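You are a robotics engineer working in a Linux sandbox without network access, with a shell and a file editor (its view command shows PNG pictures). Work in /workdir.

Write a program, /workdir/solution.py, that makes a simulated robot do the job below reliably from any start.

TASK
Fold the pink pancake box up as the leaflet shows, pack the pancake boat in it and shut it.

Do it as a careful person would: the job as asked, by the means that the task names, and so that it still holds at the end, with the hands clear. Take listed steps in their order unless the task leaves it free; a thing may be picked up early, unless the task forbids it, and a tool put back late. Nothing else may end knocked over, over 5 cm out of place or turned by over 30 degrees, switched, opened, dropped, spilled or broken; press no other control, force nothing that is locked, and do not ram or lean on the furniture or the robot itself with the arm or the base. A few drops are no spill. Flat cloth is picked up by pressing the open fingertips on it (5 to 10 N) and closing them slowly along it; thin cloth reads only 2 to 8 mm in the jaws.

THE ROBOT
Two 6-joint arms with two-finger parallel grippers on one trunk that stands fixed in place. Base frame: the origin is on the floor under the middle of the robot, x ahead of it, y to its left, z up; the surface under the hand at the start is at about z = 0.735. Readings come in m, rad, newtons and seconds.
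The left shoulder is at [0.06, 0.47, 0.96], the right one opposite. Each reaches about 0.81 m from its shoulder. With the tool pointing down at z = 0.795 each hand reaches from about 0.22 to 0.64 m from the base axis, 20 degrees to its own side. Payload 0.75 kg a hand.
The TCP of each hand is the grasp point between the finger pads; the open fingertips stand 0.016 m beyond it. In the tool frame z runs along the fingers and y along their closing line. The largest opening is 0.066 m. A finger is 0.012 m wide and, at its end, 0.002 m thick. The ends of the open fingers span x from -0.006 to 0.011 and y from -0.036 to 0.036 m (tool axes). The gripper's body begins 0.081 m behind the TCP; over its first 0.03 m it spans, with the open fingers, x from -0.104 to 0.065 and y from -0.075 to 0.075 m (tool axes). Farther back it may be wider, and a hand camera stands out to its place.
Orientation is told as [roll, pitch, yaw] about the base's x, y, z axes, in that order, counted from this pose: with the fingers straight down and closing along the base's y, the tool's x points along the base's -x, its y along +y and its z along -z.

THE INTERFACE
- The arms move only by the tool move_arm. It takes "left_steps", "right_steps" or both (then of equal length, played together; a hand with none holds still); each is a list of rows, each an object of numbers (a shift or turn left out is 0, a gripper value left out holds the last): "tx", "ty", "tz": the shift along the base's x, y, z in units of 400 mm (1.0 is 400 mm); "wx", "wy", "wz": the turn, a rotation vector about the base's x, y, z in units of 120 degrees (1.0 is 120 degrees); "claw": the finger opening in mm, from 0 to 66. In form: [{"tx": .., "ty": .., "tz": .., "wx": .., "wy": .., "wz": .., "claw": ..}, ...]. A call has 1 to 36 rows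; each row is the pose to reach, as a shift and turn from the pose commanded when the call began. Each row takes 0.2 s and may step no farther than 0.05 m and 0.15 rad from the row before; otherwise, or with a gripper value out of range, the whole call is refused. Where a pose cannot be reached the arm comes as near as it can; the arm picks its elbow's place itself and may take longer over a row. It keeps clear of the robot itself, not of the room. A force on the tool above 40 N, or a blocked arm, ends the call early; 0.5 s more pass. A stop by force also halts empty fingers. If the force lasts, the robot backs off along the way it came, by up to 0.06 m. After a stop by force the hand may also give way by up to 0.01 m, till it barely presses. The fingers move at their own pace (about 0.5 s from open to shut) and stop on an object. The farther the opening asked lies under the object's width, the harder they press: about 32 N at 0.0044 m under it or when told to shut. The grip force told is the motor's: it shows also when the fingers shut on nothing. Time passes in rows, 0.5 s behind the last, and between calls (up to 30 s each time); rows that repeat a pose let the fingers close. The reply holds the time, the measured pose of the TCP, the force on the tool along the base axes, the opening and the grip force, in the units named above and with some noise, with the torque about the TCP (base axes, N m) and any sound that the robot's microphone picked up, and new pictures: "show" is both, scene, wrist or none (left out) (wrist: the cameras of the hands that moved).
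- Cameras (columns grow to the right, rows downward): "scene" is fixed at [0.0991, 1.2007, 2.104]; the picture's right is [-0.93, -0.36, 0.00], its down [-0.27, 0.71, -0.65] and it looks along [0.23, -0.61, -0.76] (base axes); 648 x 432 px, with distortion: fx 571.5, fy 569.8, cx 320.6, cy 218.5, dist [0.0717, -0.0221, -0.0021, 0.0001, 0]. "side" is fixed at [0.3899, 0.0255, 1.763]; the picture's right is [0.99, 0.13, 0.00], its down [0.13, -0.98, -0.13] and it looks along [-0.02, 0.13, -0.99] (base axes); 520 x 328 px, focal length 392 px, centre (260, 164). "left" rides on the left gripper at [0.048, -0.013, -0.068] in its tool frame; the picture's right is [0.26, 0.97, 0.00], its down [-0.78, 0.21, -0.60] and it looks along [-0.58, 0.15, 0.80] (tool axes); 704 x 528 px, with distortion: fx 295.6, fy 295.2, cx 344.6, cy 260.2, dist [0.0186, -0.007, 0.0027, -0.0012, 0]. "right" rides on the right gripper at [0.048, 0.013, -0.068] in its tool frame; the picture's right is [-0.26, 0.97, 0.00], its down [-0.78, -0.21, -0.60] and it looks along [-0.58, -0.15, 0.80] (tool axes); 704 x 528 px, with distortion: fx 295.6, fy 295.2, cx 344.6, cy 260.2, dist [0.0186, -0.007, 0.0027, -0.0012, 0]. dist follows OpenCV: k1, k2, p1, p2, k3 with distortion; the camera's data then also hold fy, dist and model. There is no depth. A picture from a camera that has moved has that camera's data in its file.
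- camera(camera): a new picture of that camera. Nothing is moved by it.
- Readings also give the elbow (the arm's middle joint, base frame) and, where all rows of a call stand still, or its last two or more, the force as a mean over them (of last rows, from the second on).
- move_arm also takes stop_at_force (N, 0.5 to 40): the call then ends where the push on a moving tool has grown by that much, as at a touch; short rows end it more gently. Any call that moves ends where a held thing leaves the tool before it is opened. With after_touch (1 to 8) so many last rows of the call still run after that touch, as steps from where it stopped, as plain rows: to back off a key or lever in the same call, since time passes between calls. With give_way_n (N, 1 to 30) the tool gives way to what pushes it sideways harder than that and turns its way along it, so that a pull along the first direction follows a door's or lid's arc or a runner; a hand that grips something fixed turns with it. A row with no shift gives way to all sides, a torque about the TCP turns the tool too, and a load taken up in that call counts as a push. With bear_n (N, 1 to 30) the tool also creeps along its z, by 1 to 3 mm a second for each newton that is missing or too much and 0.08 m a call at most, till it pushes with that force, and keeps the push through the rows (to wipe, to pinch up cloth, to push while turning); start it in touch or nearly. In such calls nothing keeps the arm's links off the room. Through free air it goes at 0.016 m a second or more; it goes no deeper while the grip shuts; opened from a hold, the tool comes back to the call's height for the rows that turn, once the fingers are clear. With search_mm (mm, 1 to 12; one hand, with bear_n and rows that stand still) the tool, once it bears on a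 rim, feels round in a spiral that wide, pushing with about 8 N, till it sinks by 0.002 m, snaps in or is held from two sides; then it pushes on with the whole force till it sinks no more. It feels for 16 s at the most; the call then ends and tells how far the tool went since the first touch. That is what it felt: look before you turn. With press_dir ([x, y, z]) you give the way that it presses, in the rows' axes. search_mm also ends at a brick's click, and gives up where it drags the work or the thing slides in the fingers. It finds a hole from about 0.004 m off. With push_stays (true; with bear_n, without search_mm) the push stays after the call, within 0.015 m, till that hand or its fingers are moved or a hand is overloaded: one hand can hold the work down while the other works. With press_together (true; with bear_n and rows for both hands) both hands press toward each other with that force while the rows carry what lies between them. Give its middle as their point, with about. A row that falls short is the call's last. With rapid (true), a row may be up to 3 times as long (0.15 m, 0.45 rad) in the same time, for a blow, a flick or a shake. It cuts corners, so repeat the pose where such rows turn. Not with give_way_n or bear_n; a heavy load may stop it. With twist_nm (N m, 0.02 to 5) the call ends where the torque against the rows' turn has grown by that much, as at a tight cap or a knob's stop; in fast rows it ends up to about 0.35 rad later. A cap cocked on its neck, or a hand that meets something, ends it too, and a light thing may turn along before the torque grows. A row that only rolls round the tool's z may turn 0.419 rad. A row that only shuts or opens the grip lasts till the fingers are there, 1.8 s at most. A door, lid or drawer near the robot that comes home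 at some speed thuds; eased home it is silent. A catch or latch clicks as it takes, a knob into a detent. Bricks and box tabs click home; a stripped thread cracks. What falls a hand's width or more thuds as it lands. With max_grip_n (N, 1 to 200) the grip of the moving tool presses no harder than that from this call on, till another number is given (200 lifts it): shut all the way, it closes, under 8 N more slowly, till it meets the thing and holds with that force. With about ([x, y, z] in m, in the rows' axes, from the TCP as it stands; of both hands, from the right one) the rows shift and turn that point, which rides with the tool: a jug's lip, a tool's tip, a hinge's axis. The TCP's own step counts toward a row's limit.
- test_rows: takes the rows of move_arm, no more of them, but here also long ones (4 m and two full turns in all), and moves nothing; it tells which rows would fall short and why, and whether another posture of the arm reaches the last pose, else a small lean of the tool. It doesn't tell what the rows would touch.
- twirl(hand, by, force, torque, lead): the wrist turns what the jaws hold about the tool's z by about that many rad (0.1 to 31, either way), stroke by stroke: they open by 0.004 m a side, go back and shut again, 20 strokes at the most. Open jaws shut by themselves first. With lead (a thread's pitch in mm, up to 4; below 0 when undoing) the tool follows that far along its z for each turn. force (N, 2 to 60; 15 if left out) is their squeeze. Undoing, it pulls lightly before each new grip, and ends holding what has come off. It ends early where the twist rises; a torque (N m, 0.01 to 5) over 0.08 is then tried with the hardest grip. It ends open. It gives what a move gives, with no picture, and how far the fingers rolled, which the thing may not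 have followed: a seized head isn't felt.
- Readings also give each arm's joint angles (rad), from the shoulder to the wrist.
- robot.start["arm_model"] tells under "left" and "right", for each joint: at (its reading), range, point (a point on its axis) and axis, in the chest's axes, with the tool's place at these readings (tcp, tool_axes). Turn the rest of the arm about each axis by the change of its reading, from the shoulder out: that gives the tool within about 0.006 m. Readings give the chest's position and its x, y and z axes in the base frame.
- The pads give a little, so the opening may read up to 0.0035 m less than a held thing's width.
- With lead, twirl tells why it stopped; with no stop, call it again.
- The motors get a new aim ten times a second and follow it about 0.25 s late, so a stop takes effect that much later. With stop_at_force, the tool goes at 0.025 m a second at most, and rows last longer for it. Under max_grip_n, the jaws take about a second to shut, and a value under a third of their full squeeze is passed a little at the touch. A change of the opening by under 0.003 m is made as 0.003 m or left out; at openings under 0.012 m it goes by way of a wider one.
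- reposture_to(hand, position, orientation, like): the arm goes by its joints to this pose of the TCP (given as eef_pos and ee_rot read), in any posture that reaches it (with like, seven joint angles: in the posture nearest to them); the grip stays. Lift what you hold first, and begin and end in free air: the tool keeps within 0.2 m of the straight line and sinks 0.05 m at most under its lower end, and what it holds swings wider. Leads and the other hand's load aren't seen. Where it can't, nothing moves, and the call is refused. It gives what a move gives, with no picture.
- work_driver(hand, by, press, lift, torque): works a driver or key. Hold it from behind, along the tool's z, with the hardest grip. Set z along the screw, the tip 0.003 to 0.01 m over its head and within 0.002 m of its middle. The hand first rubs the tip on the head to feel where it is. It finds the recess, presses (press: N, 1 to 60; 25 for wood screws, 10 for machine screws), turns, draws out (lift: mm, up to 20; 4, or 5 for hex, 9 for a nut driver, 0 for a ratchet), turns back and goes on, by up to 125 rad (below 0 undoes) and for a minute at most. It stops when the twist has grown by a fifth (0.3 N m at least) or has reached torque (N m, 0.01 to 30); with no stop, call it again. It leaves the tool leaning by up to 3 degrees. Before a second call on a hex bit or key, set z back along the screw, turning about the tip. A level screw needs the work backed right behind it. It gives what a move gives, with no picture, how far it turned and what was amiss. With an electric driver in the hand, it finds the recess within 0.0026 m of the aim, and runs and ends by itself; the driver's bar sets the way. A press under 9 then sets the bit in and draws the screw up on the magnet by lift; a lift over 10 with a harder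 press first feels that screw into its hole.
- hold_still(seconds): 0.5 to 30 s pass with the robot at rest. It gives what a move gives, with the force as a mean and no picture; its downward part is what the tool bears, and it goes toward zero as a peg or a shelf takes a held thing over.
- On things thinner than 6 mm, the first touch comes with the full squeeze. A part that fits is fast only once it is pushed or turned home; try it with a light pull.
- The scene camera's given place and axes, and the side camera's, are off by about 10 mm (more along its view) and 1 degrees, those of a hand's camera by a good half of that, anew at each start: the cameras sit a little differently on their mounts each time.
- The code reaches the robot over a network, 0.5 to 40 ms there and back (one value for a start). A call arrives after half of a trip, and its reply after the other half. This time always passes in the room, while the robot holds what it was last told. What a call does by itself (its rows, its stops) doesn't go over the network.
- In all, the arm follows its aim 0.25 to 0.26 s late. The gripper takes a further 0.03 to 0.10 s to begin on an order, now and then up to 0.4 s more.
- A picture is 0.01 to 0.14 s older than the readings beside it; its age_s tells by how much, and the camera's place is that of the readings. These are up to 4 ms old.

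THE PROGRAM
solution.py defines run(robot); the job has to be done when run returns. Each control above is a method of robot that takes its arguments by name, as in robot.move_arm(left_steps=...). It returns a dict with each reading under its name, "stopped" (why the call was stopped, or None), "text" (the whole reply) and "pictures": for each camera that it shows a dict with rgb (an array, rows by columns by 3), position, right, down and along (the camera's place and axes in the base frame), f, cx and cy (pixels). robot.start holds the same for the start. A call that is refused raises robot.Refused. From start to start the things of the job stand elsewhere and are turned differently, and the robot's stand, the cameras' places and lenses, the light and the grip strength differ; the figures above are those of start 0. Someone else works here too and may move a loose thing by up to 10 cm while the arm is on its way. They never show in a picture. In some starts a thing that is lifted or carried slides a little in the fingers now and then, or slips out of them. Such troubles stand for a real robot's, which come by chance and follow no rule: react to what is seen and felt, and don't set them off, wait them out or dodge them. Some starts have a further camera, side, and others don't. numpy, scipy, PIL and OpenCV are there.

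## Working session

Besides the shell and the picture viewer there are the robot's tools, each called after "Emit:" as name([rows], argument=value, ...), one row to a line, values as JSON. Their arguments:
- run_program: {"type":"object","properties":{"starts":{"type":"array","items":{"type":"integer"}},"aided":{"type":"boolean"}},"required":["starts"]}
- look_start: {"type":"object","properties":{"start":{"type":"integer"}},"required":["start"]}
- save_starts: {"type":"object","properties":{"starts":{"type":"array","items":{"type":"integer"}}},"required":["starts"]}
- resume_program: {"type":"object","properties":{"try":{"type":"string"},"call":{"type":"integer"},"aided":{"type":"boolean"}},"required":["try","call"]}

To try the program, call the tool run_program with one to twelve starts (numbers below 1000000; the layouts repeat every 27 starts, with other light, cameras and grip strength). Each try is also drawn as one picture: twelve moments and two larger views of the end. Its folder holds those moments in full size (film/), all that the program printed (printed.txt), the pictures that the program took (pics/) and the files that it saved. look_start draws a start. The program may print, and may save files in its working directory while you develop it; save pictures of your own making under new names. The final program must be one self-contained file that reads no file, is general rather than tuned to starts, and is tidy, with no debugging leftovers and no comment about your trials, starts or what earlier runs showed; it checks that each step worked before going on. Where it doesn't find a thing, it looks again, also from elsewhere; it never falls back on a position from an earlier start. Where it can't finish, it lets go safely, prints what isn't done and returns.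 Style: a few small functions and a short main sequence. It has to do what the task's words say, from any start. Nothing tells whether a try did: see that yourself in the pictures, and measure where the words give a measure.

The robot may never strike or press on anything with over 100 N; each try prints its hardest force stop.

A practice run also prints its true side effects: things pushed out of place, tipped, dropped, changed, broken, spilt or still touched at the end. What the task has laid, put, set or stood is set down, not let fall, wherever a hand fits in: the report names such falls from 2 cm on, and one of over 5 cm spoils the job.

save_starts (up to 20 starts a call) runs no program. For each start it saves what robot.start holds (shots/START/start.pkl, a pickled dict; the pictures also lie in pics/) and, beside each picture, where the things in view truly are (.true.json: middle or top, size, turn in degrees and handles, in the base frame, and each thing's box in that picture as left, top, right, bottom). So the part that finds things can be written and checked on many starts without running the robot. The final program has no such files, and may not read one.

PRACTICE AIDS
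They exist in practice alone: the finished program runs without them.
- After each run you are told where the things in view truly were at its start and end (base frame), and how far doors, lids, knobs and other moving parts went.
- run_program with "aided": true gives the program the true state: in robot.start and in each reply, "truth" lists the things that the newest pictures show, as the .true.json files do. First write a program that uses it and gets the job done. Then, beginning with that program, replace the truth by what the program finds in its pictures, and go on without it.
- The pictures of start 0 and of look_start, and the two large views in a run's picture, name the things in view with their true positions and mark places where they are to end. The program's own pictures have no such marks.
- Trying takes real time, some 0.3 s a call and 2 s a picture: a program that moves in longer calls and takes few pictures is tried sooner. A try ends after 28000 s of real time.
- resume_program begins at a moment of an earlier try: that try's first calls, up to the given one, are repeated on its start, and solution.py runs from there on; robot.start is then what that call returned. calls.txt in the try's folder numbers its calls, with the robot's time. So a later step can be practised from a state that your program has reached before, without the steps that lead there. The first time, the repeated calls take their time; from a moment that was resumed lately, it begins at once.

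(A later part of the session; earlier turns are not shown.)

```bash
cd /workdir; cat prog/b_see.py prog/c_move.py
```

```text
# ---------------------------------------------------------------- the box's shape

CARD = 3.0


def symmetric(points):
    return points + [(u, -v) for u, v in points[::-1]]


def panel_table():
    """The blank's panels: the one each hangs on, a point of its crease, the heading it reaches to, and its outline."""
    table = {"floor": (None, (0, 0), 0, symmetric([(-59, 98.2), (59, 98.2)])),
             "front": ("floor", (-59, 0), 180, symmetric([(-107, 4), (-116.8, 10.5), (-116.8, 95), (-59, 95)])),
             "back": ("floor", (59, 0), 0, symmetric([(59, 95), (117.1, 95)])),
             "lid": ("back", (117.1, 0), 0, symmetric([(117.1, 86.9), (231.8, 86.9)])),
             "tuck": ("lid", (231.8, 0), 0, symmetric([(231.8, 82.5), (260, 82.5), (272, 79.4), (280.4, 71), (283.5, 59.5)]))}
    ear = [(61.5, 95), (61.5, 145), (65, 149.5), (99, 149.5), (113, 124), (115, 95)]
    wing = [(120, 86.9), (121, 96), (128, 107), (142, 119), (168, 135.5), (207.5, 135.5), (225, 86.9)]
    for side, s in (("left ", 1), ("right ", -1)):
        for name, parent, outline in (("front ear", "front", [(-u, v) for u, v in ear]), ("back ear", "back", ear), ("wing", "lid", wing),
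                                      ("wall", "floor", [(-60, 98.2), (-60, 156.3), (60, 156.3), (60, 98.2)]),
                                      ("rim", side + "wall", [(-58, 156.3), (-58, 163.1), (58, 163.1), (58, 156.3)]),
                                      ("lining", side + "rim", [(-56, 163.1), (-53, 219.5), (53, 219.5), (56, 163.1)])):
            table[side + name] = (parent, (0, s * outline[0][1]), s * 90, [(u, s * v) for u, v in outline])
    return table


def dense(outline):
    """An outline as points about 12 mm apart, in m."""
    corners = np.array([(u, v, 0) for u, v in outline])
    sides = zip(corners, np.roll(corners, -1, 0))
    return np.concatenate([np.linspace(a, b, 1 + int(norm(b - a) / 12), endpoint=False) for a, b in sides]) * MM


PANELS = {name: (parent, np.cross(heading(out), UP), (*point, CARD / 2), dense(outline))
          for name, (parent, point, out, outline) in panel_table().items()}
LOCKED = 90                                                 # a crease at exactly this angle is held by the tabs
CUT = [[(-116.8, 10.5), (-116.8, 95)], [(-115, 95), (-113, 124), (-99, 149.5), (-65, 149.5)],
       [(-56, 163), (-53, 218.5), (-43, 218.5)], [(-19, 218.5), (19, 218.5)], [(43, 218.5), (53, 218.5), (56, 163)],
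       [(65, 149.5), (99, 149.5), (113, 124), (114.5, 104)], [(128, 107), (142, 119), (168, 135.5), (207.5, 135.5), (225, 87)],
       [(233, 82.5), (260, 82.5), (272, 79.4), (280.4, 71), (283.5, 59.5), (283.5, 0)],
       [(20, 89), (42, 89)], [(-42, 89), (-20, 89)], [(42, 93.5), (20, 93.5)], [(-20, 93.5), (-42, 93.5)]]


def panel_poses(box, angles):
    poses = {None: box}
    for name, (parent, axis, point, _) in PANELS.items():
        poses[name] = poses[parent] @ about(axis, point, angles[name]) if name in angles else poses[parent]
    return {name: poses[name] for name in PANELS}


def blank_edges():
    """Points on the flat blank's cut edges, each with the way along the edge and the way out of the card."""
    rows = []
    for line in CUT:
        for a, b in zip(np.array(line[:-1]), np.array(line[1:])):
            n, t = max(1, int(norm(b - a) / 6)), unit(b - a)
            for k in range(n):
                u, v = a + (b - a) * (k + 0.5) / n
                rows += [[[u, s * v, CARD], [t[0], s * t[1], 0], [-t[1], s * t[0], 0]] for s in (1, -1)]
    return np.array(rows) * MM


def finger_edges(width):
    """The same for the fingers as their camera sees them, about the point between the tips."""
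    rows, w = [], width / 2 - 0.2
    for s in (1, -1):
        for k in np.linspace(4, 35, 10):
            rows.append([[4.9 + 0.202 * k, s * (w + 2.3 + 0.433 * k), -k], [0.202, s * 0.433, -1], [1, s, 0]])
            rows.append([[-4.9 - 0.359 * k, s * (w + 0.099 * k), -k], [-0.359, s * 0.099, -1], [-1, -s, 0]])
        rows += [[[x, s * w, 0], [1, 0, 0], [0, -s, 1]] for x in np.linspace(-3, 3, 6)]
    return np.array(rows) * MM


# ---------------------------------------------------------------- seeing

WOOD = np.array([1.33, 1.0, 0.63])


def white_balance(rgb):
    """Gains that give the table top its usual colour."""
    pixels = cv2.blur(rgb, (5, 5)).reshape(-1, 3) + 1.0
    pixels = pixels[pixels[:, 0] > np.percentile(pixels[:, 0], 45)]
    ratios = pixels / pixels[:, 1:2]
    return (WOOD / np.median(ratios[ratios[:, 2] < np.percentile(ratios[:, 2], 35)], 0)).astype(np.float32)


def ramp(x, low, high):
    return np.clip((x - low) / (high - low), 0, 1)


class View:
    """A hand camera's picture without lens distortion and colour cast. Dark grey may hide the box, so it tells nothing."""

    def __init__(self, picture, arm):
        self.K = np.array([[picture["f"], 0, picture["cx"]], [0, picture.get("fy", picture["f"]), picture["cy"]], [0, 0, 1]])
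        straight = cv2.undistort(picture["rgb"], self.K, np.array(picture.get("dist", np.zeros(5)), float))
        self.rgb = cv2.GaussianBlur(straight.astype(np.float32), (0, 0), 0.8) * arm.balance + 1
        self.camera, self.q, self.width = arm.pose() @ arm.mount, arm.q, arm.width
        r, g, b = cv2.split(self.rgb)
        coloured = ramp(r / g, 1.12, 1.2) * ramp(r, 55, 75)
        self.known = np.maximum(coloured, ramp(g, 115, 140))
        self.pink = coloured * ramp(b / g, 0.72, 0.84)
        near_card, near_ground = (cv2.dilate(np.uint8(share > 0.6), np.ones((15, 15))) for share in (self.pink, self.known - self.pink))
        self.border = near_card * near_ground
        row, column = np.indices(r.shape)
        rays = np.stack([column, row, np.ones(r.shape)], -1) @ (self.camera[:3, :3] @ inv(self.K)).T
        ahead = self.camera[0, 3] + self.camera[2, 3] * rays[..., 0] / np.maximum(-rays[..., 2], 1e-6)
        self.trust = np.float32(np.where(ahead < 0.58, 1, 0.3))     # the leaflet stands farther off and has pink drawings

    def pixels(self, points):
        """Where points of the camera's frame show."""
        return (points @ self.K.T)[..., :2] / np.maximum(points[..., 2:], MM)

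    def silhouette(self, poses):
        mask, seen_from = np.zeros(self.pink.shape, np.uint8), inv(self.camera)
        for name, pose in poses.items():
            T = seen_from @ pose
            points = apply(T, PANELS[name][3] + (T[:3, 2] @ T[:3, 3] < 0) * CARD * MM * UP)
            points = points[points[:, 2] > 25 * MM]
            if len(points) > 2:
                cv2.fillPoly(mask, [np.int32(self.pixels(points) * 16)], 1, shift=4)
        return mask

    def misfit(self, poses, size):
        """Card that is expected but not seen (+) or seen but not expected (-), in squares of `size` pixels.

        In the smallest squares only the card's border counts, so that pink things behind it do not pull."""
        wrong = (self.known * self.silhouette(poses) - self.pink) * (self.border if size < 8 else 1)
        wrong = np.maximum(wrong, wrong * self.trust)
        return cv2.GaussianBlur(cv2.resize(wrong, None, fx=1 / size, fy=1 / size, interpolation=cv2.INTER_AREA), (3, 3), 0).ravel()


def align(views, model, spread, sizes=(16, 16, 16, 8, 8, 4, 4, 4, 4)):
    """The unknowns (mm and degrees, each within about `spread` of zero) with which the model's panels best cover what is pink."""
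    def misfit(x):
        poses = model(x)
        return np.concatenate([view.misfit(poses, size) for view in views])
    x, prior = np.zeros(len(spread)), np.diag(np.power(spread, -2.0))
    for size in sizes:
        J = np.stack([(misfit(x + d) - misfit(x - d)) * 2 / size for d in np.eye(len(x)) * size / 4], 1)
        x -= np.linalg.solve(J.T @ J * size / 3 + prior, J.T @ misfit(x) * size / 3 + prior @ x)
    return x


def agreement(views, box, angles):
    """The share of the box's silhouette that is pink."""
    poses = panel_poses(box, angles)
    masks = [view.silhouette(poses) for view in views]
    return sum(np.sum(m * v.pink) for m, v in zip(masks, views)) / max(10000, sum(np.sum(m * v.known) for m, v in zip(masks, views)))


def search_box(views, angles):
    """The place on the table at which the box covers the most pink and the least else."""
    grid = np.array([(u, v, 0) for u in range(-108, 290, 18) for v in range(-207, 220, 18)]) * MM
    points = np.array([apply(pose, point) for name, pose in panel_poses(np.eye(4), angles).items() for point in grid
                       if cv2.pointPolygonTest(np.float32(PANELS[name][3][:, :2]), point[:2], False) > 0])
    places = [flat(x, y, yaw) for x in range(200, 540, 20) for y in range(-240, 440, 20) for yaw in range(-90, 91, 10)]
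    score = np.zeros(len(places))
    for view in views:
        votes, seen_from = 2 * view.pink - view.known, inv(view.camera)
        for k, place in enumerate(places):
            column, row = view.pixels(apply(seen_from @ place, points)).T
            score[k] += map_coordinates(votes, [row, column], order=0).sum()
    return places[score.argmax()]


def fit_box(views, box, angles, worked=()):
    """The box's pose and angles that agree best with the pictures; those of the creases just `worked` may be far off."""
    def unpack(x):
        return box @ flat(*x[:3]), {**angles, **{name: angles[name] + change for name, change in zip(loose, x[3:])}}
    loose = [name for name in angles if name in worked or angles[name] != LOCKED]
    spread = [20, 20, 10] + [25 if name in worked else 4 for name in loose]
    return unpack(align(views, lambda x: panel_poses(*unpack(x)), spread))


def measure(views, box, before, expected):
    """The box's pose and angles after a step that may have brought creases to the `expected` angles, or not."""
    def cost(box, angles):
        poses, surprise = panel_poses(box, angles), sum(abs(angles[name] - expected[name]) for name in expected)
        return sum(np.sum(view.misfit(poses, 8) ** 2) for view in views) + 0.1 * surprise

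    def fit(start):
        place, angles = fit_box(views, box, start, expected)
        for name in expected:
            others = [{**angles, name: expected[name] + change} for change in range(-110, 61, 10)]
            angles = min([angles] + others, key=lambda a: cost(place, a))
        return fit_box(views, place, angles, expected)
    starts = [{**before, **expected}] + [{**dict.fromkeys(expected, 0), **before}] * bool(expected)
    return min(map(fit, starts), key=lambda found: cost(*found))


def spot_boat(view, floor=0):
    """The boat's pose from its row of three cream blobs on orange pancakes, or None. It stands `floor` mm over the table."""
    x, y = np.meshgrid(np.arange(200, 760), np.arange(-520, 420), indexing="ij")
    plan = view.pixels(apply(inv(view.camera), np.stack([x, y, np.full(x.shape, floor + 33)], -1) * MM))
    r, g, b = cv2.split(cv2.remap(view.rgb, plan.astype(np.float32), None, cv2.INTER_LINEAR) + 1)
    orange = cv2.blur(np.float32((r > 1.37 * g) & (b < 0.75 * g)), (33, 33))
    _, _, stats, middles = cv2.connectedComponentsWithStats(np.uint8((b > 0.78 * g) & (r < 1.25 * g) & (g > 80)))
    blobs = [m[::-1] + (200, -520) for m, s in zip(middles, stats) if 130 < s[4] < 600 and orange[int(m[1]), int(m[0])] > 0.35]
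    for a in blobs:
        for c in blobs:
            middle = (a + c) / 2
            if a[1] < c[1] and 78 < norm(c - a) < 102 and any(norm(blob - middle) < 5 for blob in blobs):
                return flat(*middle, np.degrees(np.arctan2(*(c - a)[::-1])))
    return None


def match_edges(view, camera, edges, reach, contrast):
    """Search across each expected edge; gives the edge points that show, their pixels and normals."""
    points = edges[:, 0]
    spot, ahead, outside = (view.pixels(apply(inv(camera), p)) for p in (points, points + edges[:, 1], points + edges[:, 2]))
    normal = unit((ahead - spot)[:, ::-1] * (1, -1) + 1e-9)
    normal *= np.sign(np.sum(normal * (outside - spot), 1))[:, None]
    offsets = np.arange(-reach - 3, reach + 3.1, 0.5)
    line = spot[:, None] + normal[:, None] * offsets[:, None]
    colours = np.stack([map_coordinates(view.rgb[..., k], [line[..., 1], line[..., 0]], order=1, cval=np.nan) for k in range(3)], -1)
    slope = np.abs(colours[:, 5:-7] - colours[:, 7:-5]).max(-1)
    score = np.nan_to_num(slope * (contrast(colours[:, :-12], colours[:, 12:]) > 15))
    best, rows = np.clip(score.argmax(1), 1, score.shape[1] - 2), np.arange(len(points))
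    a, b, c = (slope[rows, best + k] for k in (-1, 0, 1))
    offset = offsets[6:-6][best] + np.clip(0.25 * (a - c) / np.minimum(a - 2 * b + c, -1e-6), -0.5, 0.5)
    seen = (score[rows, best] > 4) & np.isfinite(offset)
    return points[seen], (spot + normal * offset[:, None])[seen], normal[seen]


def card_step(inside, outside):
    r, g, b = np.moveaxis(inside, -1, 0)
    return (b - outside[..., 2]) * (b > 0.8 * g) * (r > 1.1 * g) * (r > 72) * (outside[..., 0] > 62)


def finger_step(inside, outside):
    return (outside[..., 0] - inside[..., 0]) * (inside.max(-1) < 122)


def edge_misfit(view, camera, match):
    points, pixels, normals = match
    return np.sum((view.pixels(apply(inv(camera), points)) - pixels) * normals, 1)


class Calibration:
    """Finds an arm's place, joint zeros and camera seat from pictures of the flat blank and the fingers."""
    SPREAD = np.r_[[0.03] * 2, 0.1, [0.03] * 3, [0.002, 0.01, 0.01, 0.03, 0.03, 0.04], [0.008] * 3, [0.005] * 3]

    def __init__(self, arm, box):
        self.arm, self.box, self.base, self.mount = arm, box, inv(box) @ arm.base, arm.mount
        self.x, self.views = np.r_[np.zeros(6), arm.zero, np.zeros(6)], []

    def unpack(self, x):
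        return twist(x[:6]) @ self.base, x[6:12], self.mount @ twist(x[12:])

    def misfits(self, x):
        """For each picture, how many pixels the blank's edges and the fingers' lie off."""
        base, zero, mount = self.unpack(x)
        return [(edge_misfit(view, base @ self.arm.chain(view.q + zero)[0] @ mount, card), edge_misfit(view, mount, fingers))
                for view, card, fingers in self.views]

    def cost(self, x, scale):
        r = np.concatenate(sum(self.misfits(x), ())) / scale
        return np.r_[np.sign(r) * np.sqrt(np.log1p(r * r)) * 0.5, x / self.SPREAD]

    def add(self, view):
        def blank(x):
            return view.camera @ twist(np.r_[np.radians(x[:3]), x[3:] * MM]) @ inv(view.camera) @ self.box
        rough = align([view], lambda x: panel_poses(blank(x), {}), [4, 4, 4, 20, 20, 20], (32,) * 4 + (16, 16, 8, 8, 4))
        arm, camera = self.arm, inv(blank(rough)) @ view.camera
        self.views.append(None)
        for reach, scale in ((20, 20), (10, 4), (5, 1), (3, 0.5)):
            self.views[-1] = (view, match_edges(view, camera, blank_edges(), min(reach, 6), card_step),
                              match_edges(view, arm.mount, finger_edges(view.width), reach, finger_step))
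            self.x = least_squares(self.cost, self.x, x_scale=self.SPREAD, max_nfev=12, args=(scale,)).x
            base, arm.zero, arm.mount = self.unpack(self.x)
            arm.base = self.box @ base
            camera = inv(self.box) @ arm.pose() @ arm.mount
        arm.goal = arm.pose()

    def support(self):
        """For each picture, how many of the blank's edge points lie within a pixel of the fit."""
        return np.array([np.sum(np.abs(card) < 1) for card, _ in self.misfits(self.x)])


# ---------------------------------------------------------------- getting about

FLAT_PLACE, TRAY_PLACE = flat(298, 46), flat(372, 0)


def route(arm, pose, claw, height=85):
    """Waypoints over the walls to a pose; the hand turns at that end of the way which is farther out."""
    A, B = lifted(arm.goal, height), lifted(pose, height)
    spot = max(A, B, key=lambda T: arm.side * T[1, 3])[:3, 3]
    detours = [[mirrored(arm, 0, 0, 0, 0, lean, toward)] for lean, toward in ((20, 90), (5, 90), (20, 30))]
    for via in [[]] * int(near(A, B, 2000, 125)) + detours:
        way = [A] + [frame(T[:3, :3], spot) for T in (A, *via, B)] + [at(B, claw=claw), pose]
        if arm.follows(way):
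            return way
    raise Mishap(f"the {arm.name} hand finds no way to {pose[:3, 3].round(3)}")


def travel(rig, arm, pose, claw, height=85):
    """Go to a pose given in the box's frame."""
    rig.move({arm: route(arm, rig.box @ pose, claw, height)})
    rig.settle(arm)


def placed(rig, waypoints):
    return [(rig.box @ pose, rig.box[:3, :3] @ push, claw) for pose, push, claw in map(at, waypoints)]


def work(rig, arm, waypoints, speed):
    """Work on the card with one hand while the other, if it holds the card, braces against its pushes."""
    path, other = arm.trace(placed(rig, waypoints), speed), rig.other(arm)
    aims = {arm: arm.lead(path)}
    if other.push.any() and (other.push[:2].any() or any(push[:2].any() for _, push, _ in path)):
        aims[other] = other.lead([(other.goal, np.r_[-0.7 * push[:2], other.push[2]], other.claw) for _, push, _ in path])
    rig.play(aims)


def both(rig, waypoints, speed):
    """Lead the hands along mirrored ways, so that their pushes on the box cancel."""
    rig.move({arm: placed(rig, waypoints(arm)) for arm in rig.arms}, speed, free=False)


def bear_down(rig, arm, force):
    """Press harder, but stay well short of the reading at which the robot stops."""
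    while arm.push[2] > 1 - force and arm.force < 25:
        rig.move({arm: [at(arm.goal, arm.push - 3 * UP)]})


def hold(rig, arm, pose, claw=0):
    """Pin the card to the table."""
    travel(rig, arm, raised(pose, 6), claw)
    rig.move({arm: placed(rig, [pose, at(pose, -13 * UP)])}, 4)
    bear_down(rig, arm, 16)


def check_pinch(arm):
    if not 1 < arm.width < 15:
        raise Mishap(f"the {arm.name} hand missed the card")
    arm.holding = True


def pinch(rig, arm, pose, claw, height=85):
    """Slide the open fingers over the card's edge and shut them on its faces."""
    travel(rig, arm, pose @ shift(z=-45), claw, height)
    work(rig, arm, [pose], 10)
    rig.grip(arm, 0)
    check_pinch(arm)


def bring_back(rig, arm, place=TRAY_PLACE):
    """Slide the box back to its place with the hand that pinches it."""
    if not near(rig.box, place, 6, 2.5):
        rig.move({arm: [place @ inv(rig.box) @ arm.goal]}, 8, free=False)
        rig.box = place


def let_go(rig, arm, claw=36, back=50):
    """Stop pushing, open, and draw the fingers back along themselves."""
    rig.move({arm: [arm.goal, at(arm.goal, claw=claw), arm.goal, arm.goal @ shift(z=-back)]}, 12, free=False)


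def leave(rig, arm, height=85):
    rig.move({arm: [arm.goal, lifted(arm.goal, height)]}, free=False)


# ---------------------------------------------------------------- keeping track of the box

LOOKOUT = (-15, 150, 150, -90, 20, 90)
SURVEY = [(20, 120, 150, 0, 20, 130), (0, 130, 90, -60, 25, 90), (20, 122, 110, -110, 10, 60), (-30, 150, 60, -40, 35, 100),
          (30, 120, 100, 10, 35, 60), (-20, 110, 130, -20, 25, 170), (60, 120, 110, -125, 30, 110), (10, 124, 70, -70, 0, 0)]


def beside(box, arm, view):
    """A pose for looking, as near the box as the arm gets with ease."""
    x, y = box[:2, 3] / MM
    return flat(np.clip(x, 300, 360), arm.side * np.clip(arm.side * y, -45, 230)) @ mirrored(arm, *view)


def free_arms(rig):
    return [arm for arm in rig.arms if not arm.push.any()]


def find_box(rig):
    """Search the table for the box, from where the hands are and then from other places."""
    for y in (None, 0, 200, -150):
        if y is not None:
            rig.move({arm: route(arm, beside(flat(320, y), arm, (0, 150, 250, -45, 15, 110)), 66, 250) for arm in free_arms(rig)})
        views = [rig.look(arm) for arm in free_arms(rig)]
        box, angles = fit_box(views, search_box(views, rig.angles), rig.angles)
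        if agreement(views, box, angles) > 0.75:
            rig.box = box
            return
    raise Unfinished("the box is not to be seen")


def inspect(rig, expected=()):
    """Look at the box with the free hands and measure its pose and folds; `expected` holds the angles just worked for."""
    for _ in range(2):
        rig.move({arm: route(arm, beside(rig.box, arm, LOOKOUT), 66) for arm in free_arms(rig)})
        views = [rig.look(arm) for arm in free_arms(rig)]
        box, angles = measure(views, rig.box, rig.angles, dict(expected))
        if agreement(views, box, angles) > 0.8:
            rig.box, rig.angles = box, angles
            return
        find_box(rig)
    raise Unfinished("the box does not look as it should")


def survey(rig):
    """Tie both arms to the flat blank; gives how many pictures agree, for the arm with fewer."""
    fits = [Calibration(arm, rig.box) for arm in rig.arms]
    rig.move({arm: route(arm, beside(rig.box, arm, SURVEY[0]), 66, 150) for arm in rig.arms})
    for view in SURVEY:
        rig.move({arm: [beside(rig.box, arm, view)] for arm in rig.arms})
        for fit in fits:
            fit.add(rig.look(fit.arm))
    as_read = [inv(arm.base) @ rig.box for arm in rig.arms]
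    rig.box = flat(*np.mean([[*T[:2, 3] / MM, yaw_of(T)] for T in as_read], 0))
    for arm, T in zip(rig.arms, as_read):
        arm.base = rig.box @ inv(T)
        arm.goal = arm.pose()
    return min(np.sum(fit.support() > 25) for fit in fits)


def calibrate(rig, needed):
    """Survey the blank until enough pictures agree; a survey with fewer is thrown away."""
    models = [(arm.base, arm.zero, arm.mount) for arm in rig.arms]
    for _ in range(3):
        if survey(rig) >= needed:
            return
        for arm, model in zip(rig.arms, models):
            arm.base, arm.zero, arm.mount = model
            arm.goal = arm.pose()
        find_box(rig)
    raise Unfinished("the pictures of the blank do not agree")


def drag(rig, goal):
    """Press a fingertip of each hand on the flat card and slide it to a place."""
    def touch(arm, box, spot):
        x, y, _ = box[:3, 3] / MM + box[:3, :3] @ (spot[0], arm.side * spot[1], 0)
        return mirrored(arm, x, arm.side * y, 4, 0, 28, np.interp(x, [320, 450], [90, 125]))
    ways = {}
    for arm in rig.arms:
        for spot in ((0, 125), (40, 125), (-40, 125), (-20, 195), (-40, 210), (40, 70), (-35, 70)):
            way = [touch(arm, blend(rig.box, goal, k), spot) for k in np.linspace(0, 1, 8)]
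            if all(arm.room(pose) > 3 and pose[0, 3] > 0.25 for pose in way):
                ways.setdefault(arm, way)
    if not ways:
        raise Unfinished("the box is out of reach")
    rig.move({arm: route(arm, raised(way[0], 6), 0) for arm, way in ways.items()})
    press, paths = -6 * UP, {}
    for arm, way in ways.items():
        pull = press + 2.7 * unit(gap(way[0], way[-1])[0])
        paths[arm] = [way[0], at(way[0], press), *(at(pose, pull) for pose in way), at(way[-1], press), way[-1], raised(way[-1], 4)]
    rig.move(paths, 8, free=False)


def slide(rig, goal):
    for _ in range(9):
        if near(rig.box, goal, 6, 2.5):
            return
        move, turn = map(norm, gap(rig.box, goal))
        drag(rig, blend(rig.box, goal, min(1 + 3 * MM / (move + 0.125 * turn), 0.14 / move)))
        inspect(rig)
    raise Unfinished("the blank does not slide to where both hands reach it")
```

```bash
cd /workdir; cat prog/d_fold.py
```

```text
# ---------------------------------------------------------------- folding the tray

class Crease:
    """A level crease through (u, v); its flap reaches `length` toward the heading `out`. Stiffness is in N m / rad."""

    def __init__(self, u, v, out, length, stiffness, claw=50, spin=0, lean=25, skew=0):
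        self.point, self.out, self.length, self.stiffness = np.array([u, v, 1.0]), out, length, stiffness
        self.claw, self.spin, self.lean, self.toward = claw, spin, lean, out + skew

    def along(self, angle):
        return heading(self.out) * np.cos(np.radians(angle)) + UP * np.sin(np.radians(angle))

    def spring(self, radius, angle):
        """The force that holds the flap at this angle."""
        return self.stiffness / MM * min(np.radians(angle), 0.42 * np.radians(angle) + 0.1) / radius * self.along(angle + 90)

    def pad(self, radius, angle, lean, claw=None):
        """Pose with the tip of the outer finger on the flap."""
        pose = hand(*(self.point + radius * self.along(angle)), self.spin, lean, self.toward)
        return finger(pose, np.sign(pose[:3, 1] @ self.along(0)), claw or self.claw)

    def under(self, radius, angle, push=(0, 0, 0)):
        """Waypoint with that finger behind the flap; the other one closes up as the flap goes over."""
        claw = np.interp(angle, [60, 130], [self.claw, 24])
        return at(self.pad(radius, angle, self.lean + angle / 12, claw), push, claw)


def prise(rig, arm, crease):
    """Bear on a flat flap's cut edge with one fingertip and lift it until the crease takes a set."""
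    def edge(off, angle):
        return crease.pad(crease.length + off, angle, 5)

    def bear(angle):
        return at(edge(-1, angle), -8 * crease.along(angle) + min(1.5, angle / 12) * crease.along(angle + 90))
    travel(rig, arm, raised(edge(5, 0), 6), crease.claw)
    touch = [at(raised(edge(5, 0), -1), -3 * UP), at(raised(edge(-1, 0), -1), -2 * UP - 3 * crease.along(0))]
    work(rig, arm, touch + [bear(a) for a in range(0, 43, 3)] + [bear(42)] * 5, 2)
    work(rig, arm, [edge(1, 42), edge(9, 37)], 4)


def overfold(rig, arm, crease, top):
    """With a finger under a flap, lay it over and hold it there, so that it springs back to upright."""
    def bend(angle):
        depth, ahead = np.interp(angle, [30, 90], [18, 11]), np.interp(angle, [30, 80], [32, 0])
        return crease.under(crease.length - depth, angle, crease.spring(crease.length - 11, angle + ahead))
    work(rig, arm, [bend(a) for a in range(20, 129, 12)], 6)
    work(rig, arm, [bend(a) for a in np.linspace(132, top, 6)], 2)
    rig.wait(8)
    work(rig, arm, [crease.under(crease.length - 11, a) for a in range(top - 15, 60, -15)] + [crease.under(crease.length + 20, 65)], 10)


def fold_back_ear(rig, arm):
    """Pin the back wall, prise its ear off the table and lay it over."""
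    other, ear = rig.other(arm), Crease(82, 95 * arm.side, 90 * arm.side, 54.5, 0.06)
    slide(rig, FLAT_PLACE)
    hold(rig, other, finger(hand(82, -68 * arm.side, 3.3), arm.side, 56), claw=56)
    if rig.angles.get(arm.name + " back ear", 0) < 12:
        prise(rig, arm, ear)
    travel(rig, arm, ear.pad(65.5, 20, 26), ear.claw)
    work(rig, arm, [ear.under(60.5, 5), ear.under(49.5, 6)], 6)
    overfold(rig, arm, ear, 166)
    leave(rig, other)


def bend_back(rig, arm):
    """Take the back wall by its standing ear and crease it, so that it stays off the table."""
    def grip(angle):
        return about([0, -1, 0], [59, 0, 1.5], angle) @ mirrored(arm, 89, 95, 36.5, 0, 39, 0)
    other, wall = rig.other(arm), Crease(59, 0, 0, 58, 0.5)
    slide(rig, FLAT_PLACE)
    hold(rig, other, mirrored(other, -10, 30, 4, 0, 30, 90))
    inspect(rig, {"back": rig.angles.get("back", 0)})
    rest = max(0, rig.angles["back"])
    travel(rig, arm, shift(v=-7 * arm.side) @ grip(rest), 50)
    work(rig, arm, [at(grip(rest), claw=20)], 4)
    rig.grip(arm, 0)
    check_pinch(arm)
    work(rig, arm, [at(grip(a), 0.9 * norm(wall.spring(46, a + 12)) * wall.along(a + 140)) for a in np.linspace(rest + 10, 84, 10)], 5)
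    rig.wait(8)
    work(rig, arm, [grip(a) for a in (72, 60, 48)], 6)
    let_go(rig, arm, 30, 45)
    leave(rig, other)


def fold_front(rig, arm):
    """Rock the blank on its back crease, slip a finger under the front wall, pin the floor and lay the wall over."""
    def press(u, z):
        return mirrored(other, u, 15, z, 90, 25, 100)

    def rocker(change):
        return press(*(back.point + 48 * back.along(rig.angles["back"] + change) + 2.5 * UP)[::2])
    other, back = rig.other(arm), Crease(59, 0, 0, 58, 0.5)
    front = Crease(-59, 45 * arm.side, 180, 57.8, 0.36, claw=64, spin=-90 * arm.side, lean=22, skew=-25 * arm.side)
    slide(rig, TRAY_PLACE)
    travel(rig, arm, front.pad(64, 14, 12), front.claw)
    if rig.angles.get("front", 0) < 25:
        travel(rig, other, rocker(20), 0)
        work(rig, other, [rocker(-13)], 4)
        work(rig, arm, [front.pad(55, 17, 18), front.under(43, 15)], 4)
        work(rig, other, [rocker(10), press(22, 35)], 8)
    travel(rig, other, press(22, 18), 0, min(85, other.goal[2, 3] / MM))
    work(rig, other, [press(22, 12), at(press(22, 4), (-1, 0, -10))], 2)
    bear_down(rig, other, 19)
    overfold(rig, arm, front, 153)
    leave(rig, other)


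def fold_front_ear(rig, arm):
    """Hold the front wall leaning out, lead its ear round with one finger and squeeze it against the wall."""
    def peg(angle, claw):
        u, v, _ = (-59, 95, 0) + 32 * heading(90 - angle)
        pose = mirrored(arm, u - claw / 2, v - 4, 34, -90, np.interp(angle, [-60, 90], [10, 28]), 90)
        return at(about([0, 1, 0], [-59, 0, 1.5], -7) @ pose, claw=claw)
    other = rig.other(arm)
    grip = mirrored(other, -59, 52, 32, -90, 28, 90)
    pinch(rig, other, grip, 36)
    bring_back(rig, other)
    work(rig, other, [at(about([0, 1, 0], [-59, 0, 1.5], -8) @ grip, -10 * UP)], 3)
    inspect(rig, {"front": 82})
    travel(rig, arm, peg(-95, 0)[0], 0)
    work(rig, arm, [peg(a, np.clip(a + 30, 0, 48)) for a in range(-80, 121, 20)], 6)
    work(rig, arm, [peg(135, 30), peg(150, 20), peg(165, 10)], 3)
    rig.wait(7)
    work(rig, arm, [peg(150, 24), peg(120, 44), peg(95, 50), peg(65, 50)], 8)
    leave(rig, arm)
    let_go(rig, other)


def hold_back(rig, arm):
    """Take the back wall by its ear, stand it up and bear down on it."""
    def grip(angle):
        return about([0, -1, 0], [59, 0, 1.5], angle - 90) @ mirrored(arm, 19, 95, 31.5, -180, 40, 180)
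    rest = rig.angles["back"]
    travel(rig, arm, shift(v=-5 * arm.side) @ grip(rest), 50, 95)
    work(rig, arm, [at(grip(rest), claw=20)], 4)
    rig.grip(arm, 0)
    check_pinch(arm)
    bring_back(rig, arm, flat(0, 28 * arm.side) @ TRAY_PLACE)
    work(rig, arm, [at(grip(a), -np.interp(a, [30, 60, 90], [4, 13, 17]) * UP) for a in np.linspace(rest, 90, 9)], 4)
    rig.angles["back"] = 89


def lid_frame(angle):
    """Turns what is given for the upright lid to where it is when shut by `angle`."""
    return about([0, -1, 0], [59, 0, 59.6], angle)


def set_lid_back(rig, arm):
    """Bend the lid back, so that a hand has room over the box."""
    def touch(angle):
        return mirrored(arm, *(lid_frame(angle) @ shift(52, 50, 163))[:3, 3] / MM, 0, 28, 170)
    travel(rig, arm, touch(12), 0, 150)
    work(rig, arm, [touch(-10), touch(-25), at(touch(-45), [2, 0, -1])], 6)
    rig.wait(5)
    work(rig, arm, [touch(-15), touch(12)], 10)


def upright(arm, v, z, lean=0, claw=0):
    """Waypoint for the side wall with the inner fingertip at (v, z); the hand leans away from the lid."""
    pose = about([0, 1, 0], [-14, 0, z], -12) @ mirrored(arm, -14, v, z, 0, lean, 90)
    return at(finger(pose, -arm.side, claw), claw=claw)


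def hold_side(rig, arm):
    """Pinch a finished side wall and bear down on it."""
    pose = upright(arm, 95, 25)[0]
    pinch(rig, arm, pose, 28, 70)
    bring_back(rig, arm)
    work(rig, arm, [at(pose, -15 * UP)], 3)


def lift_side(rig, arm):
    """Prise up the flap's end, reach under it and bend the whole flap off the table."""
    side = Crease(-10, 98.2 * arm.side, 90 * arm.side, 120, 0.13)
    prise(rig, arm, Crease(-10, 160 * arm.side, 90 * arm.side, 58.5, 0.06))
    arc = [at(side.pad(np.interp(a, [0, 60], [110, 92]), a, 35), side.spring(100, a)) for a in range(8, 65, 8)]
    work(rig, arm, [side.pad(135, 8, 30), side.pad(128, 2, 30), side.pad(110, 2, 30), *arc], 6)
    rig.wait(3)
    work(rig, arm, [side.pad(95, 45, 35), side.pad(100, 25, 35), side.pad(150, 20, 35)], 10)


ROLL = [(228, 32, 45, 20), (185, 38, 48, 26), (164, 55, 52, 48), (146, 70, 55, 64), (124, 82, 55, 66),     # v, z, lean, claw
        (100, 86, 55, 66), (80, 85, 55, 66), (65, 77, 50, 66), (58, 65, 38, 59), (56, 55, 26, 51),
        (57, 46, 12, 44), (61, 38, 3, 39), (66, 27, 0, 34), (68, 20, 0, 32), (71, 14, 0, 29)]


def roll_side(rig, arm):
    """Stand the outer wall up, roll the inner wall down over the ears and squeeze it lightly, so that its tabs find the slots."""
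    way, rig.clicks = [upright(arm, *step) for step in ROLL], 0
    travel(rig, arm, way[0][0], way[0][2])
    work(rig, arm, way, 5)
    work(rig, arm, [upright(arm, 82, 14, 0, 18), upright(arm, 89, 14, 0, 12)], 3)
    rig.grip(arm, 0)
    for force in (13, 17, 10):
        if not rig.clicks:
            work(rig, arm, [upright(arm, 89, 14, 0, 12)] * 3, 3)
            rig.grip(arm, 0, max_grip_n=force)
            work(rig, arm, [upright(arm, 95.5, 14), at(upright(arm, 95.5, 11)[0], -8 * UP)], 1.5)
            rig.wait(1)
    rig.grip(arm, 14, max_grip_n=200)
    let_go(rig, arm, 24, 62)


def press_tabs(rig, arm):
    """Bear on the side wall's top, so that the tabs go all the way home."""
    top = mirrored(arm, -20, 91, 61, -90, 15, 180)
    travel(rig, arm, raised(top, 7), 0, 70)
    work(rig, arm, [at(top, -15 * UP)], 2)
    rig.wait(8)
    work(rig, arm, [top, raised(top, 20), shift(0, 50 * arm.side, 30) @ top], 10)


def side_angles(arm, wall, rim, lining):
    return {arm.name + " wall": wall, arm.name + " rim": rim, arm.name + " lining": lining}


def fold_side(rig, arm):
    """Roll a side wall over its two ears and lock it, while the other hand holds the tray."""
    other = rig.other(arm)
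    if rig.angles.get(other.name + " wall", 0) > 75:
        hold_side(rig, other)
    else:
        hold_back(rig, other)
    inspect(rig)
    if rig.angles.get("lid", 0) > -10:
        set_lid_back(rig, arm)
        inspect(rig, {"lid": -17})
    if rig.angles.get(arm.name + " wall", 0) < 15:
        lift_side(rig, arm)
        inspect(rig, side_angles(arm, 25, 4, 14))
    if rig.angles[arm.name + " wall"] < 15 or rig.angles["back"] < 80 or rig.angles["lid"] > -10:
        raise Mishap(f"the {arm.name} flap, the back wall or the lid is not ready")
    if rig.angles[arm.name + " wall"] < 75 or not rig.clicks:
        roll_side(rig, arm)
        inspect(rig, side_angles(arm, 90, 90, 90))
    if rig.angles[arm.name + " wall"] > 75:
        press_tabs(rig, arm)
    if not rig.clicks:
        raise Mishap(f"the {arm.name} tabs did not click")
    let_go(rig, other, 30, 20)
    rig.angles.update(dict.fromkeys(("front", "back", arm.name + " front ear", arm.name + " back ear"), LOCKED))
```

```bash
cd /workdir; cat prog/e_lid.py prog/f_main.py
```

```text
# ---------------------------------------------------------------- the boat

PARK = flat(477, -257, 90)
GRIP = hand(0, 0, 10)                                       # the upright hand on the boat, in the boat's frame
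BODY = np.array([(x, y, -97) for x in (-107, 62) for y in (-30, 30)]) * MM


def find_boat(rig, arm):
    for x, y in ((400, -215), (400, -330), (380, -100), (300, -250)):
        rig.move({arm: route(arm, hand(x, y, 260, 0, 10, 220), 66)})
        boat = spot_boat(rig.look(arm))
        if boat is not None:
            return boat
    raise Unfinished("the boat is not to be seen")


def grip_on(rig, arm, boat):
    """The grip leans along the boat as far as is needed to reach it and to keep the hand's body off the standing lid's wing."""
    def ease(grip):
        clear = min(arm.side * apply(inv(rig.box) @ boat @ grip, BODY)[:, 1]) / MM - 140
        return min(6, arm.room(boat @ grip)) + min(0, clear) * ("lid" in rig.angles)
    return max((GRIP @ about([0, 1, 0], (0, 0, 0), lean) for lean in (0, 12, -12, 22, -22, 30, -30, 38, -38)), key=ease)


def take_boat(rig, arm, boat):
    """Look at the boat from close by and grip it lightly across its middle; gives its pose and the grip."""
    for _ in range(4):
        above = boat @ shift(-25, 0, 50)
        rig.move({arm: route(arm, above @ grip_on(rig, arm, above), 66, 60)})
        seen = spot_boat(rig.look(arm))
        seen = find_boat(rig, arm) if seen is None else min(seen, seen @ flat(0, 0, 180), key=lambda T: norm(gap(T, boat)[1]))
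        steady, boat = near(seen, boat, 12, 6), seen
        if steady:
            grip = grip_on(rig, arm, boat)
            rig.move({arm: [raised(boat @ grip, 38)]})
            rig.settle(arm)
            rig.move({arm: [boat @ grip]}, 8)
            rig.settle(arm)
            rig.grip(arm, 0, max_grip_n=5)
            rig.wait(1)
            check_boat(arm)
            return boat, grip
    raise Mishap("the boat does not stay where it was seen")


def check_boat(arm):
    if not 42 < arm.width < 58:
        raise Mishap("the boat is not in the hand")
    arm.holding = True


def carry(rig, arm, boat, grip, places):
    """Lead the boat through places and set it down at the last; if the way is blocked, bring it back."""
    try:
        rig.move({arm: [place @ grip for place in places[:-1]]}, 15)
        rig.settle(arm)
        check_boat(arm)
        rig.move({arm: [places[-1] @ grip]}, 5)
    except Mishap:
        if 42 < arm.width < 58:
            height = arm.goal[2, 3] / MM
            rig.move({arm: [lifted(places[1] @ grip, height), lifted(boat @ grip, height), boat @ grip]}, 10)
        raise
    rig.settle(arm)
    rig.grip(arm, 58, max_grip_n=200)


def set_aside(rig, arm, boat, grip):
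    carry(rig, arm, boat, grip, [raised(boat, 15), raised(blend(boat, PARK, 0.5), 15), raised(PARK, 15), PARK])
    leave(rig, arm)


def park_boat(rig, arm):
    """Set the boat aside, so that the blank has room."""
    for _ in range(4):
        boat = find_boat(rig, arm)
        if near(boat, PARK, 20, 25):
            return
        try:
            set_aside(rig, arm, *take_boat(rig, arm, boat))
        except Mishap as mishap:
            recover(rig, mishap)
    raise Unfinished("the boat is in the blank's way")


def fetch_tray(rig):
    """Bring the open tray back, should it have been moved."""
    if rig.angles["lid"] < 0 and not near(rig.box, TRAY_PLACE, 11, 5):
        arm = rig.left if rig.box[1, 3] > 0 else rig.right
        hold_side(rig, arm)
        let_go(rig, arm, 28)
        inspect(rig)


def packed(rig, boat):
    return boat is not None and norm(gap(boat, rig.box)[0]) < 32 * MM


def pack(rig, arm):
    """Carry the boat in from the side, leaning away from the lid, and check that it stands in the box."""
    def over(u, v, z):
        return rig.box @ hand(u, v, z, 90, 12, 180) @ inv(GRIP)
    fetch_tray(rig)
    boat = find_boat(rig, arm)
    if packed(rig, boat):
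        return
    boat, grip = take_boat(rig, arm, boat)
    if not near(grip, GRIP, 1, 15):
        set_aside(rig, arm, boat, grip)
        raise Mishap("the boat has to be taken anew with an upright hand")
    way = [(-10, -265, 32), (-10, -210, 32), (-5, -200, 88), (3, -3, 88), (13, -3, 60), (13, -3, 18.5)]
    carry(rig, arm, boat, grip, [raised(boat, 15)] + [over(*spot) for spot in way])
    rig.move({arm: [over(13, -3, 45) @ grip, over(0, -30, 100) @ grip]}, 12)
    seen = spot_boat(rig.look(arm), CARD)
    rig.move({arm: [over(-30, -150, 120) @ grip]})
    if not packed(rig, seen):
        raise Mishap("the boat is not in the box")


# ---------------------------------------------------------------- the lid

def tuck_frame(lid, angle):
    return lid_frame(lid) @ about([0, -1, 0], [59, 0, 174.3], angle)


def on_wing(arm, angle, lid, off=0):
    return lid_frame(lid) @ about(arm.side * UP, [59, 86.9 * arm.side, 0], angle) @ mirrored(arm, 59, 114, 139 + off, -90, 12, 90)


def swing_wings(rig):
    """Pinch both wings, swing them in and lower the lid until they stand between the side walls."""
    def swung(arm, share):
        angle = np.interp(share, [0.3, 1], [rig.angles.get(arm.name + " wing", 0), 91])
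        return on_wing(arm, angle, np.interp(share, [0, 0.3], [rig.angles["lid"], 0]))
    for arm in rig.arms:
        travel(rig, arm, shift(v=48 * arm.side) @ swung(arm, 0), 60)
    both(rig, lambda arm: [swung(arm, 0)] + [at(swung(arm, 0), claw=0)] * 3, 10)
    for arm in rig.arms:
        check_pinch(arm)
    both(rig, lambda arm: [at(swung(arm, k), -4 * UP) for k in np.linspace(0, 1, 11)], 8)
    both(rig, lambda arm: [at(on_wing(arm, 91, a), -4 * UP) for a in range(5, 56, 5)], 6)


def tuck_wings(rig, arm):
    """Fold the wings in; then press the lid further down, so that it no longer springs up far enough to let them out."""
    def release(arm):
        pose = on_wing(arm, 91, 55)
        away = [shift(v=v * arm.side) @ on_wing(arm, 91, 55, 45) for v in (0, 0, 60)]
        rig.move({arm: placed(rig, [at(pose, claw=14), pose, *away, mirrored(arm, -20, 160, 130, 0, 12, 90)])}, 12)

    def on_lid(angle):
        return mirrored(arm, *(lid_frame(angle) @ shift(61.5, 0, 145))[:3, 3] / MM + (0, 20, 0), -30, 20, 90)
    fetch_tray(rig)
    swing_wings(rig)
    release(arm)
    travel(rig, arm, on_lid(46), 0, 150)
    work(rig, arm, [at(on_lid(56), -2 * UP)], 3)
    release(rig.other(arm))
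    work(rig, arm, [at(on_lid(a), -4 * UP) for a in (62, 68, 74)], 4)
    rig.wait(6)
    work(rig, arm, [on_lid(a) for a in range(68, 35, -8)], 6)


def crease_tuck(rig, arm):
    """Pinch the tuck flap from the side and bend it over."""
    def grip(angle, lid=50):
        return tuck_frame(lid, angle) @ mirrored(arm, 59, 70, 200, 90, 90, 90)
    tuck = rig.angles.get("tuck", 0)
    first = grip(tuck, rig.angles["lid"])
    rig.move({arm: placed(rig, [mirrored(arm, -40, 180, 150, 20, 10, 90), at(first @ shift(z=-45), claw=50)])})
    rig.settle(arm)
    work(rig, arm, [first], 10)
    rig.grip(arm, 0)
    check_pinch(arm)
    work(rig, arm, [grip(a) for a in np.linspace(tuck, 100, 8)], 8)
    rig.wait(8)
    work(rig, arm, [grip(80), grip(60)], 8)
    let_go(rig, arm, 16, 45)
    rig.move({arm: placed(rig, [mirrored(arm, -30, 160, 190, -20, 30, 90)])})


def astride(arm, lid, tuck, on_tuck=36, force=0):
    """Waypoint with one fingertip on the outside of the tuck flap and one on the lid, pushing toward the lid's crease."""
    tips = [(tuck_frame(lid, tuck) @ shift(60.5, 0, 174.3 + on_tuck))[:3, 3], (lid_frame(lid) @ shift(60.5, 0, 146))[:3, 3]]
    y, middle = unit(tips[1] - tips[0]), (tips[0] + tips[1]) / 2
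    x = np.cross(y, heading(90 * arm.side))
    z = -np.sign(x[2]) * x * np.cos(np.radians(25)) - heading(90 * arm.side) * np.sin(np.radians(25))
    y = y * -np.sign(np.cross(y, z)[2])
    return at(frame(np.transpose([np.cross(y, z), y, z]), middle), force * unit((59, 0, 59.6) - tips[0] / MM), norm(tips[1] - tips[0]) / MM)


def lower_lid(rig, arm):
    """Fold the tuck flap under the lid between the fingers, let it down behind the front wall and press the lid home."""
    def press(lid, force):
        spot = (lid_frame(lid) @ shift(61, 0, 146))[:3, 3]
        pose = frame(p=spot) @ about([0, 1, 0], [0, 0, 0], -8) @ mirrored(arm, 0, 0, 0, -90, 20, 90)
        return at(finger(pose, np.sign(pose[0, 1]), 60), -force * UP, 60)
    lid, tuck = rig.angles["lid"], rig.angles["tuck"]
    travel(rig, arm, raised(astride(arm, lid, tuck)[0], 20), 66, 170)
    work(rig, arm, [astride(arm, 50, a, 36, np.interp(a, [tuck, 110], [0, 4])) for a in np.linspace(tuck, 110, 5)], 3)
    work(rig, arm, [astride(arm, 50, a, 36, 4) for a in (120, 130, 140, 150)], 3)
    rig.wait(6)
    work(rig, arm, [astride(arm, a, 140, 34, 3) for a in (55, 60, 66, 72)], 5)
    work(rig, arm, [astride(arm, 73, 120, 30, 2), astride(arm, 74, 104, 22, 1), astride(arm, 75, 85, 18)], 5)
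    work(rig, arm, [press(76, 3), press(90, 5), press(90, 12)], 4)


def shut(rig, arm):
    """Shut the lid while the other hand steadies the box by a rim; afterwards that rim is pressed home again."""
    other = rig.other(arm)
    hold(rig, other, mirrored(other, 5, 94.5, 62.5, 90, 26, 90), 62)
    inspect(rig)
    if rig.angles.get("tuck", 0) < 45 or rig.angles["lid"] > 58:
        crease_tuck(rig, arm)
        inspect(rig, {"lid": 52, "tuck": 52})
    lower_lid(rig, arm)
    let_go(rig, other, 62)
    rig.wait(8)
    leave(rig, arm, 120)
    inspect(rig, {"lid": 90, "tuck": 90})
    press_tabs(rig, other)

# ---------------------------------------------------------------- the job

def recover(rig, reason):
    """Open both hands and lift them clear."""
    print("Letting go:", reason)
    for arm in sorted(rig.arms, key=lambda arm: (arm.holding, -arm.push[2])):
        with suppress(Mishap, rig.robot.Refused):
            rig.grip(arm, arm.claw, max_grip_n=200)
            let_go(rig, arm, min(66, arm.width + 24), 0)
        for retreat in (arm.goal @ shift(z=-50), raised(arm.goal, 50), raised(arm.goal, 25)):
            with suppress(Mishap, rig.robot.Refused):
                rig.move({arm: [retreat, lifted(retreat, 90)]}, 12, free=False)
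                break


def achieve(rig, step, arm, expected, slack=20):
    """Do a step until the pictures show the first of the `expected` angles reached, but for `slack`."""
    for _ in range(3):
        try:
            step(rig, arm)
            smooth = True
        except Mishap as mishap:
            recover(rig, mishap)
            smooth = False
        inspect(rig, expected)
        if smooth and all(abs(rig.angles[name] - expected[name]) < slack for name in list(expected)[:1]):
            return
    raise Unfinished(f"{step.__name__.replace('_', ' ')} failed three times")


def lay_out(rig):
    """Find the blank, clear the boat away and bring the blank to where both hands reach all of it."""
    for arm in rig.arms:
        rig.sync(arm)
        arm.relax()
    find_box(rig)
    calibrate(rig, 5)
    park_boat(rig, rig.right)
    inspect(rig)
    slide(rig, FLAT_PLACE)
    calibrate(rig, 7)
    inspect(rig)


def fold_tray(rig):
    """Crease the end walls and their ears, then lock them with the side walls."""
    left, right = rig.arms
    for arm in right, left:
        achieve(rig, fold_back_ear, arm, {arm.name + " back ear": 103})
    achieve(rig, bend_back, left, {"back": 34}, 12)
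    achieve(rig, fold_front, right, {"front": 96, "left front ear": -45, "right front ear": -45})
    for arm in right, left:
        achieve(rig, fold_front_ear, arm, {arm.name + " front ear": 101})
    for arm in right, left:
        locked = side_angles(arm, LOCKED, LOCKED, LOCKED)
        achieve(rig, fold_side, arm, locked)
        rig.angles.update(locked)


def fill(rig):
    achieve(rig, pack, rig.right, {})


def close(rig):
    achieve(rig, tuck_wings, rig.right, {"lid": 56, "left wing": 86, "right wing": 86}, 16)
    achieve(rig, shut, rig.left, {"lid": 90, "tuck": 90}, 8)


def run(robot):
    rig, stages = Rig(robot), [lay_out, fold_tray, fill, close]
    try:
        while stages:
            stages[0](rig)
            stages.pop(0)
        print("The boat is packed and the box is shut.")
    except (Mishap, Unfinished, robot.Refused) as reason:
        print("Not done:", ", ".join(stage.__name__.replace("_", " ") for stage in stages))
        recover(rig, reason)
```

```bash
cd /workdir; ls runs/083_start213 runs/083_start216; cat runs/083_start213/printed.txt; echo ----; cat runs/083_start216/printed.txt; ls runs/083_start216/pics | tail -20; ls runs/083_start213/pics | tail
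```

```text
runs/083_start213:
calls.txt
film
film.png
pics
printed.txt
solution.py

runs/083_start216:
calls.txt
film
film.png
pics
printed.txt
solution.py
Letting go: the left hand finds no way to [0.435 0.088 0.051]
Letting go: the left hand finds no way to [0.435 0.088 0.051]
Letting go: the left hand finds no way to [0.435 0.088 0.051]
Not done: fold tray, fill, close
Letting go: fold side failed three times
----
Letting go: the left hand cannot reach [0.342 0.126 0.032]
Letting go: the left hand cannot reach [0.336 0.121 0.042]
Not done: close
Letting go: shut failed three times
464_left.json
464_left.png
465_right.json
465_right.png
474_left.json
474_left.png
475_right.json
475_right.png
484_left.json
484_left.png
493_left.json
493_left.png
494_right.json
494_right.png
503_left.json
503_left.png
512_left.json
512_left.png
513_right.json
513_right.png
277_right.json
277_right.png
285_left.json
285_left.png
286_right.json
286_right.png
295_left.json
295_left.png
296_right.json
296_right.png
```

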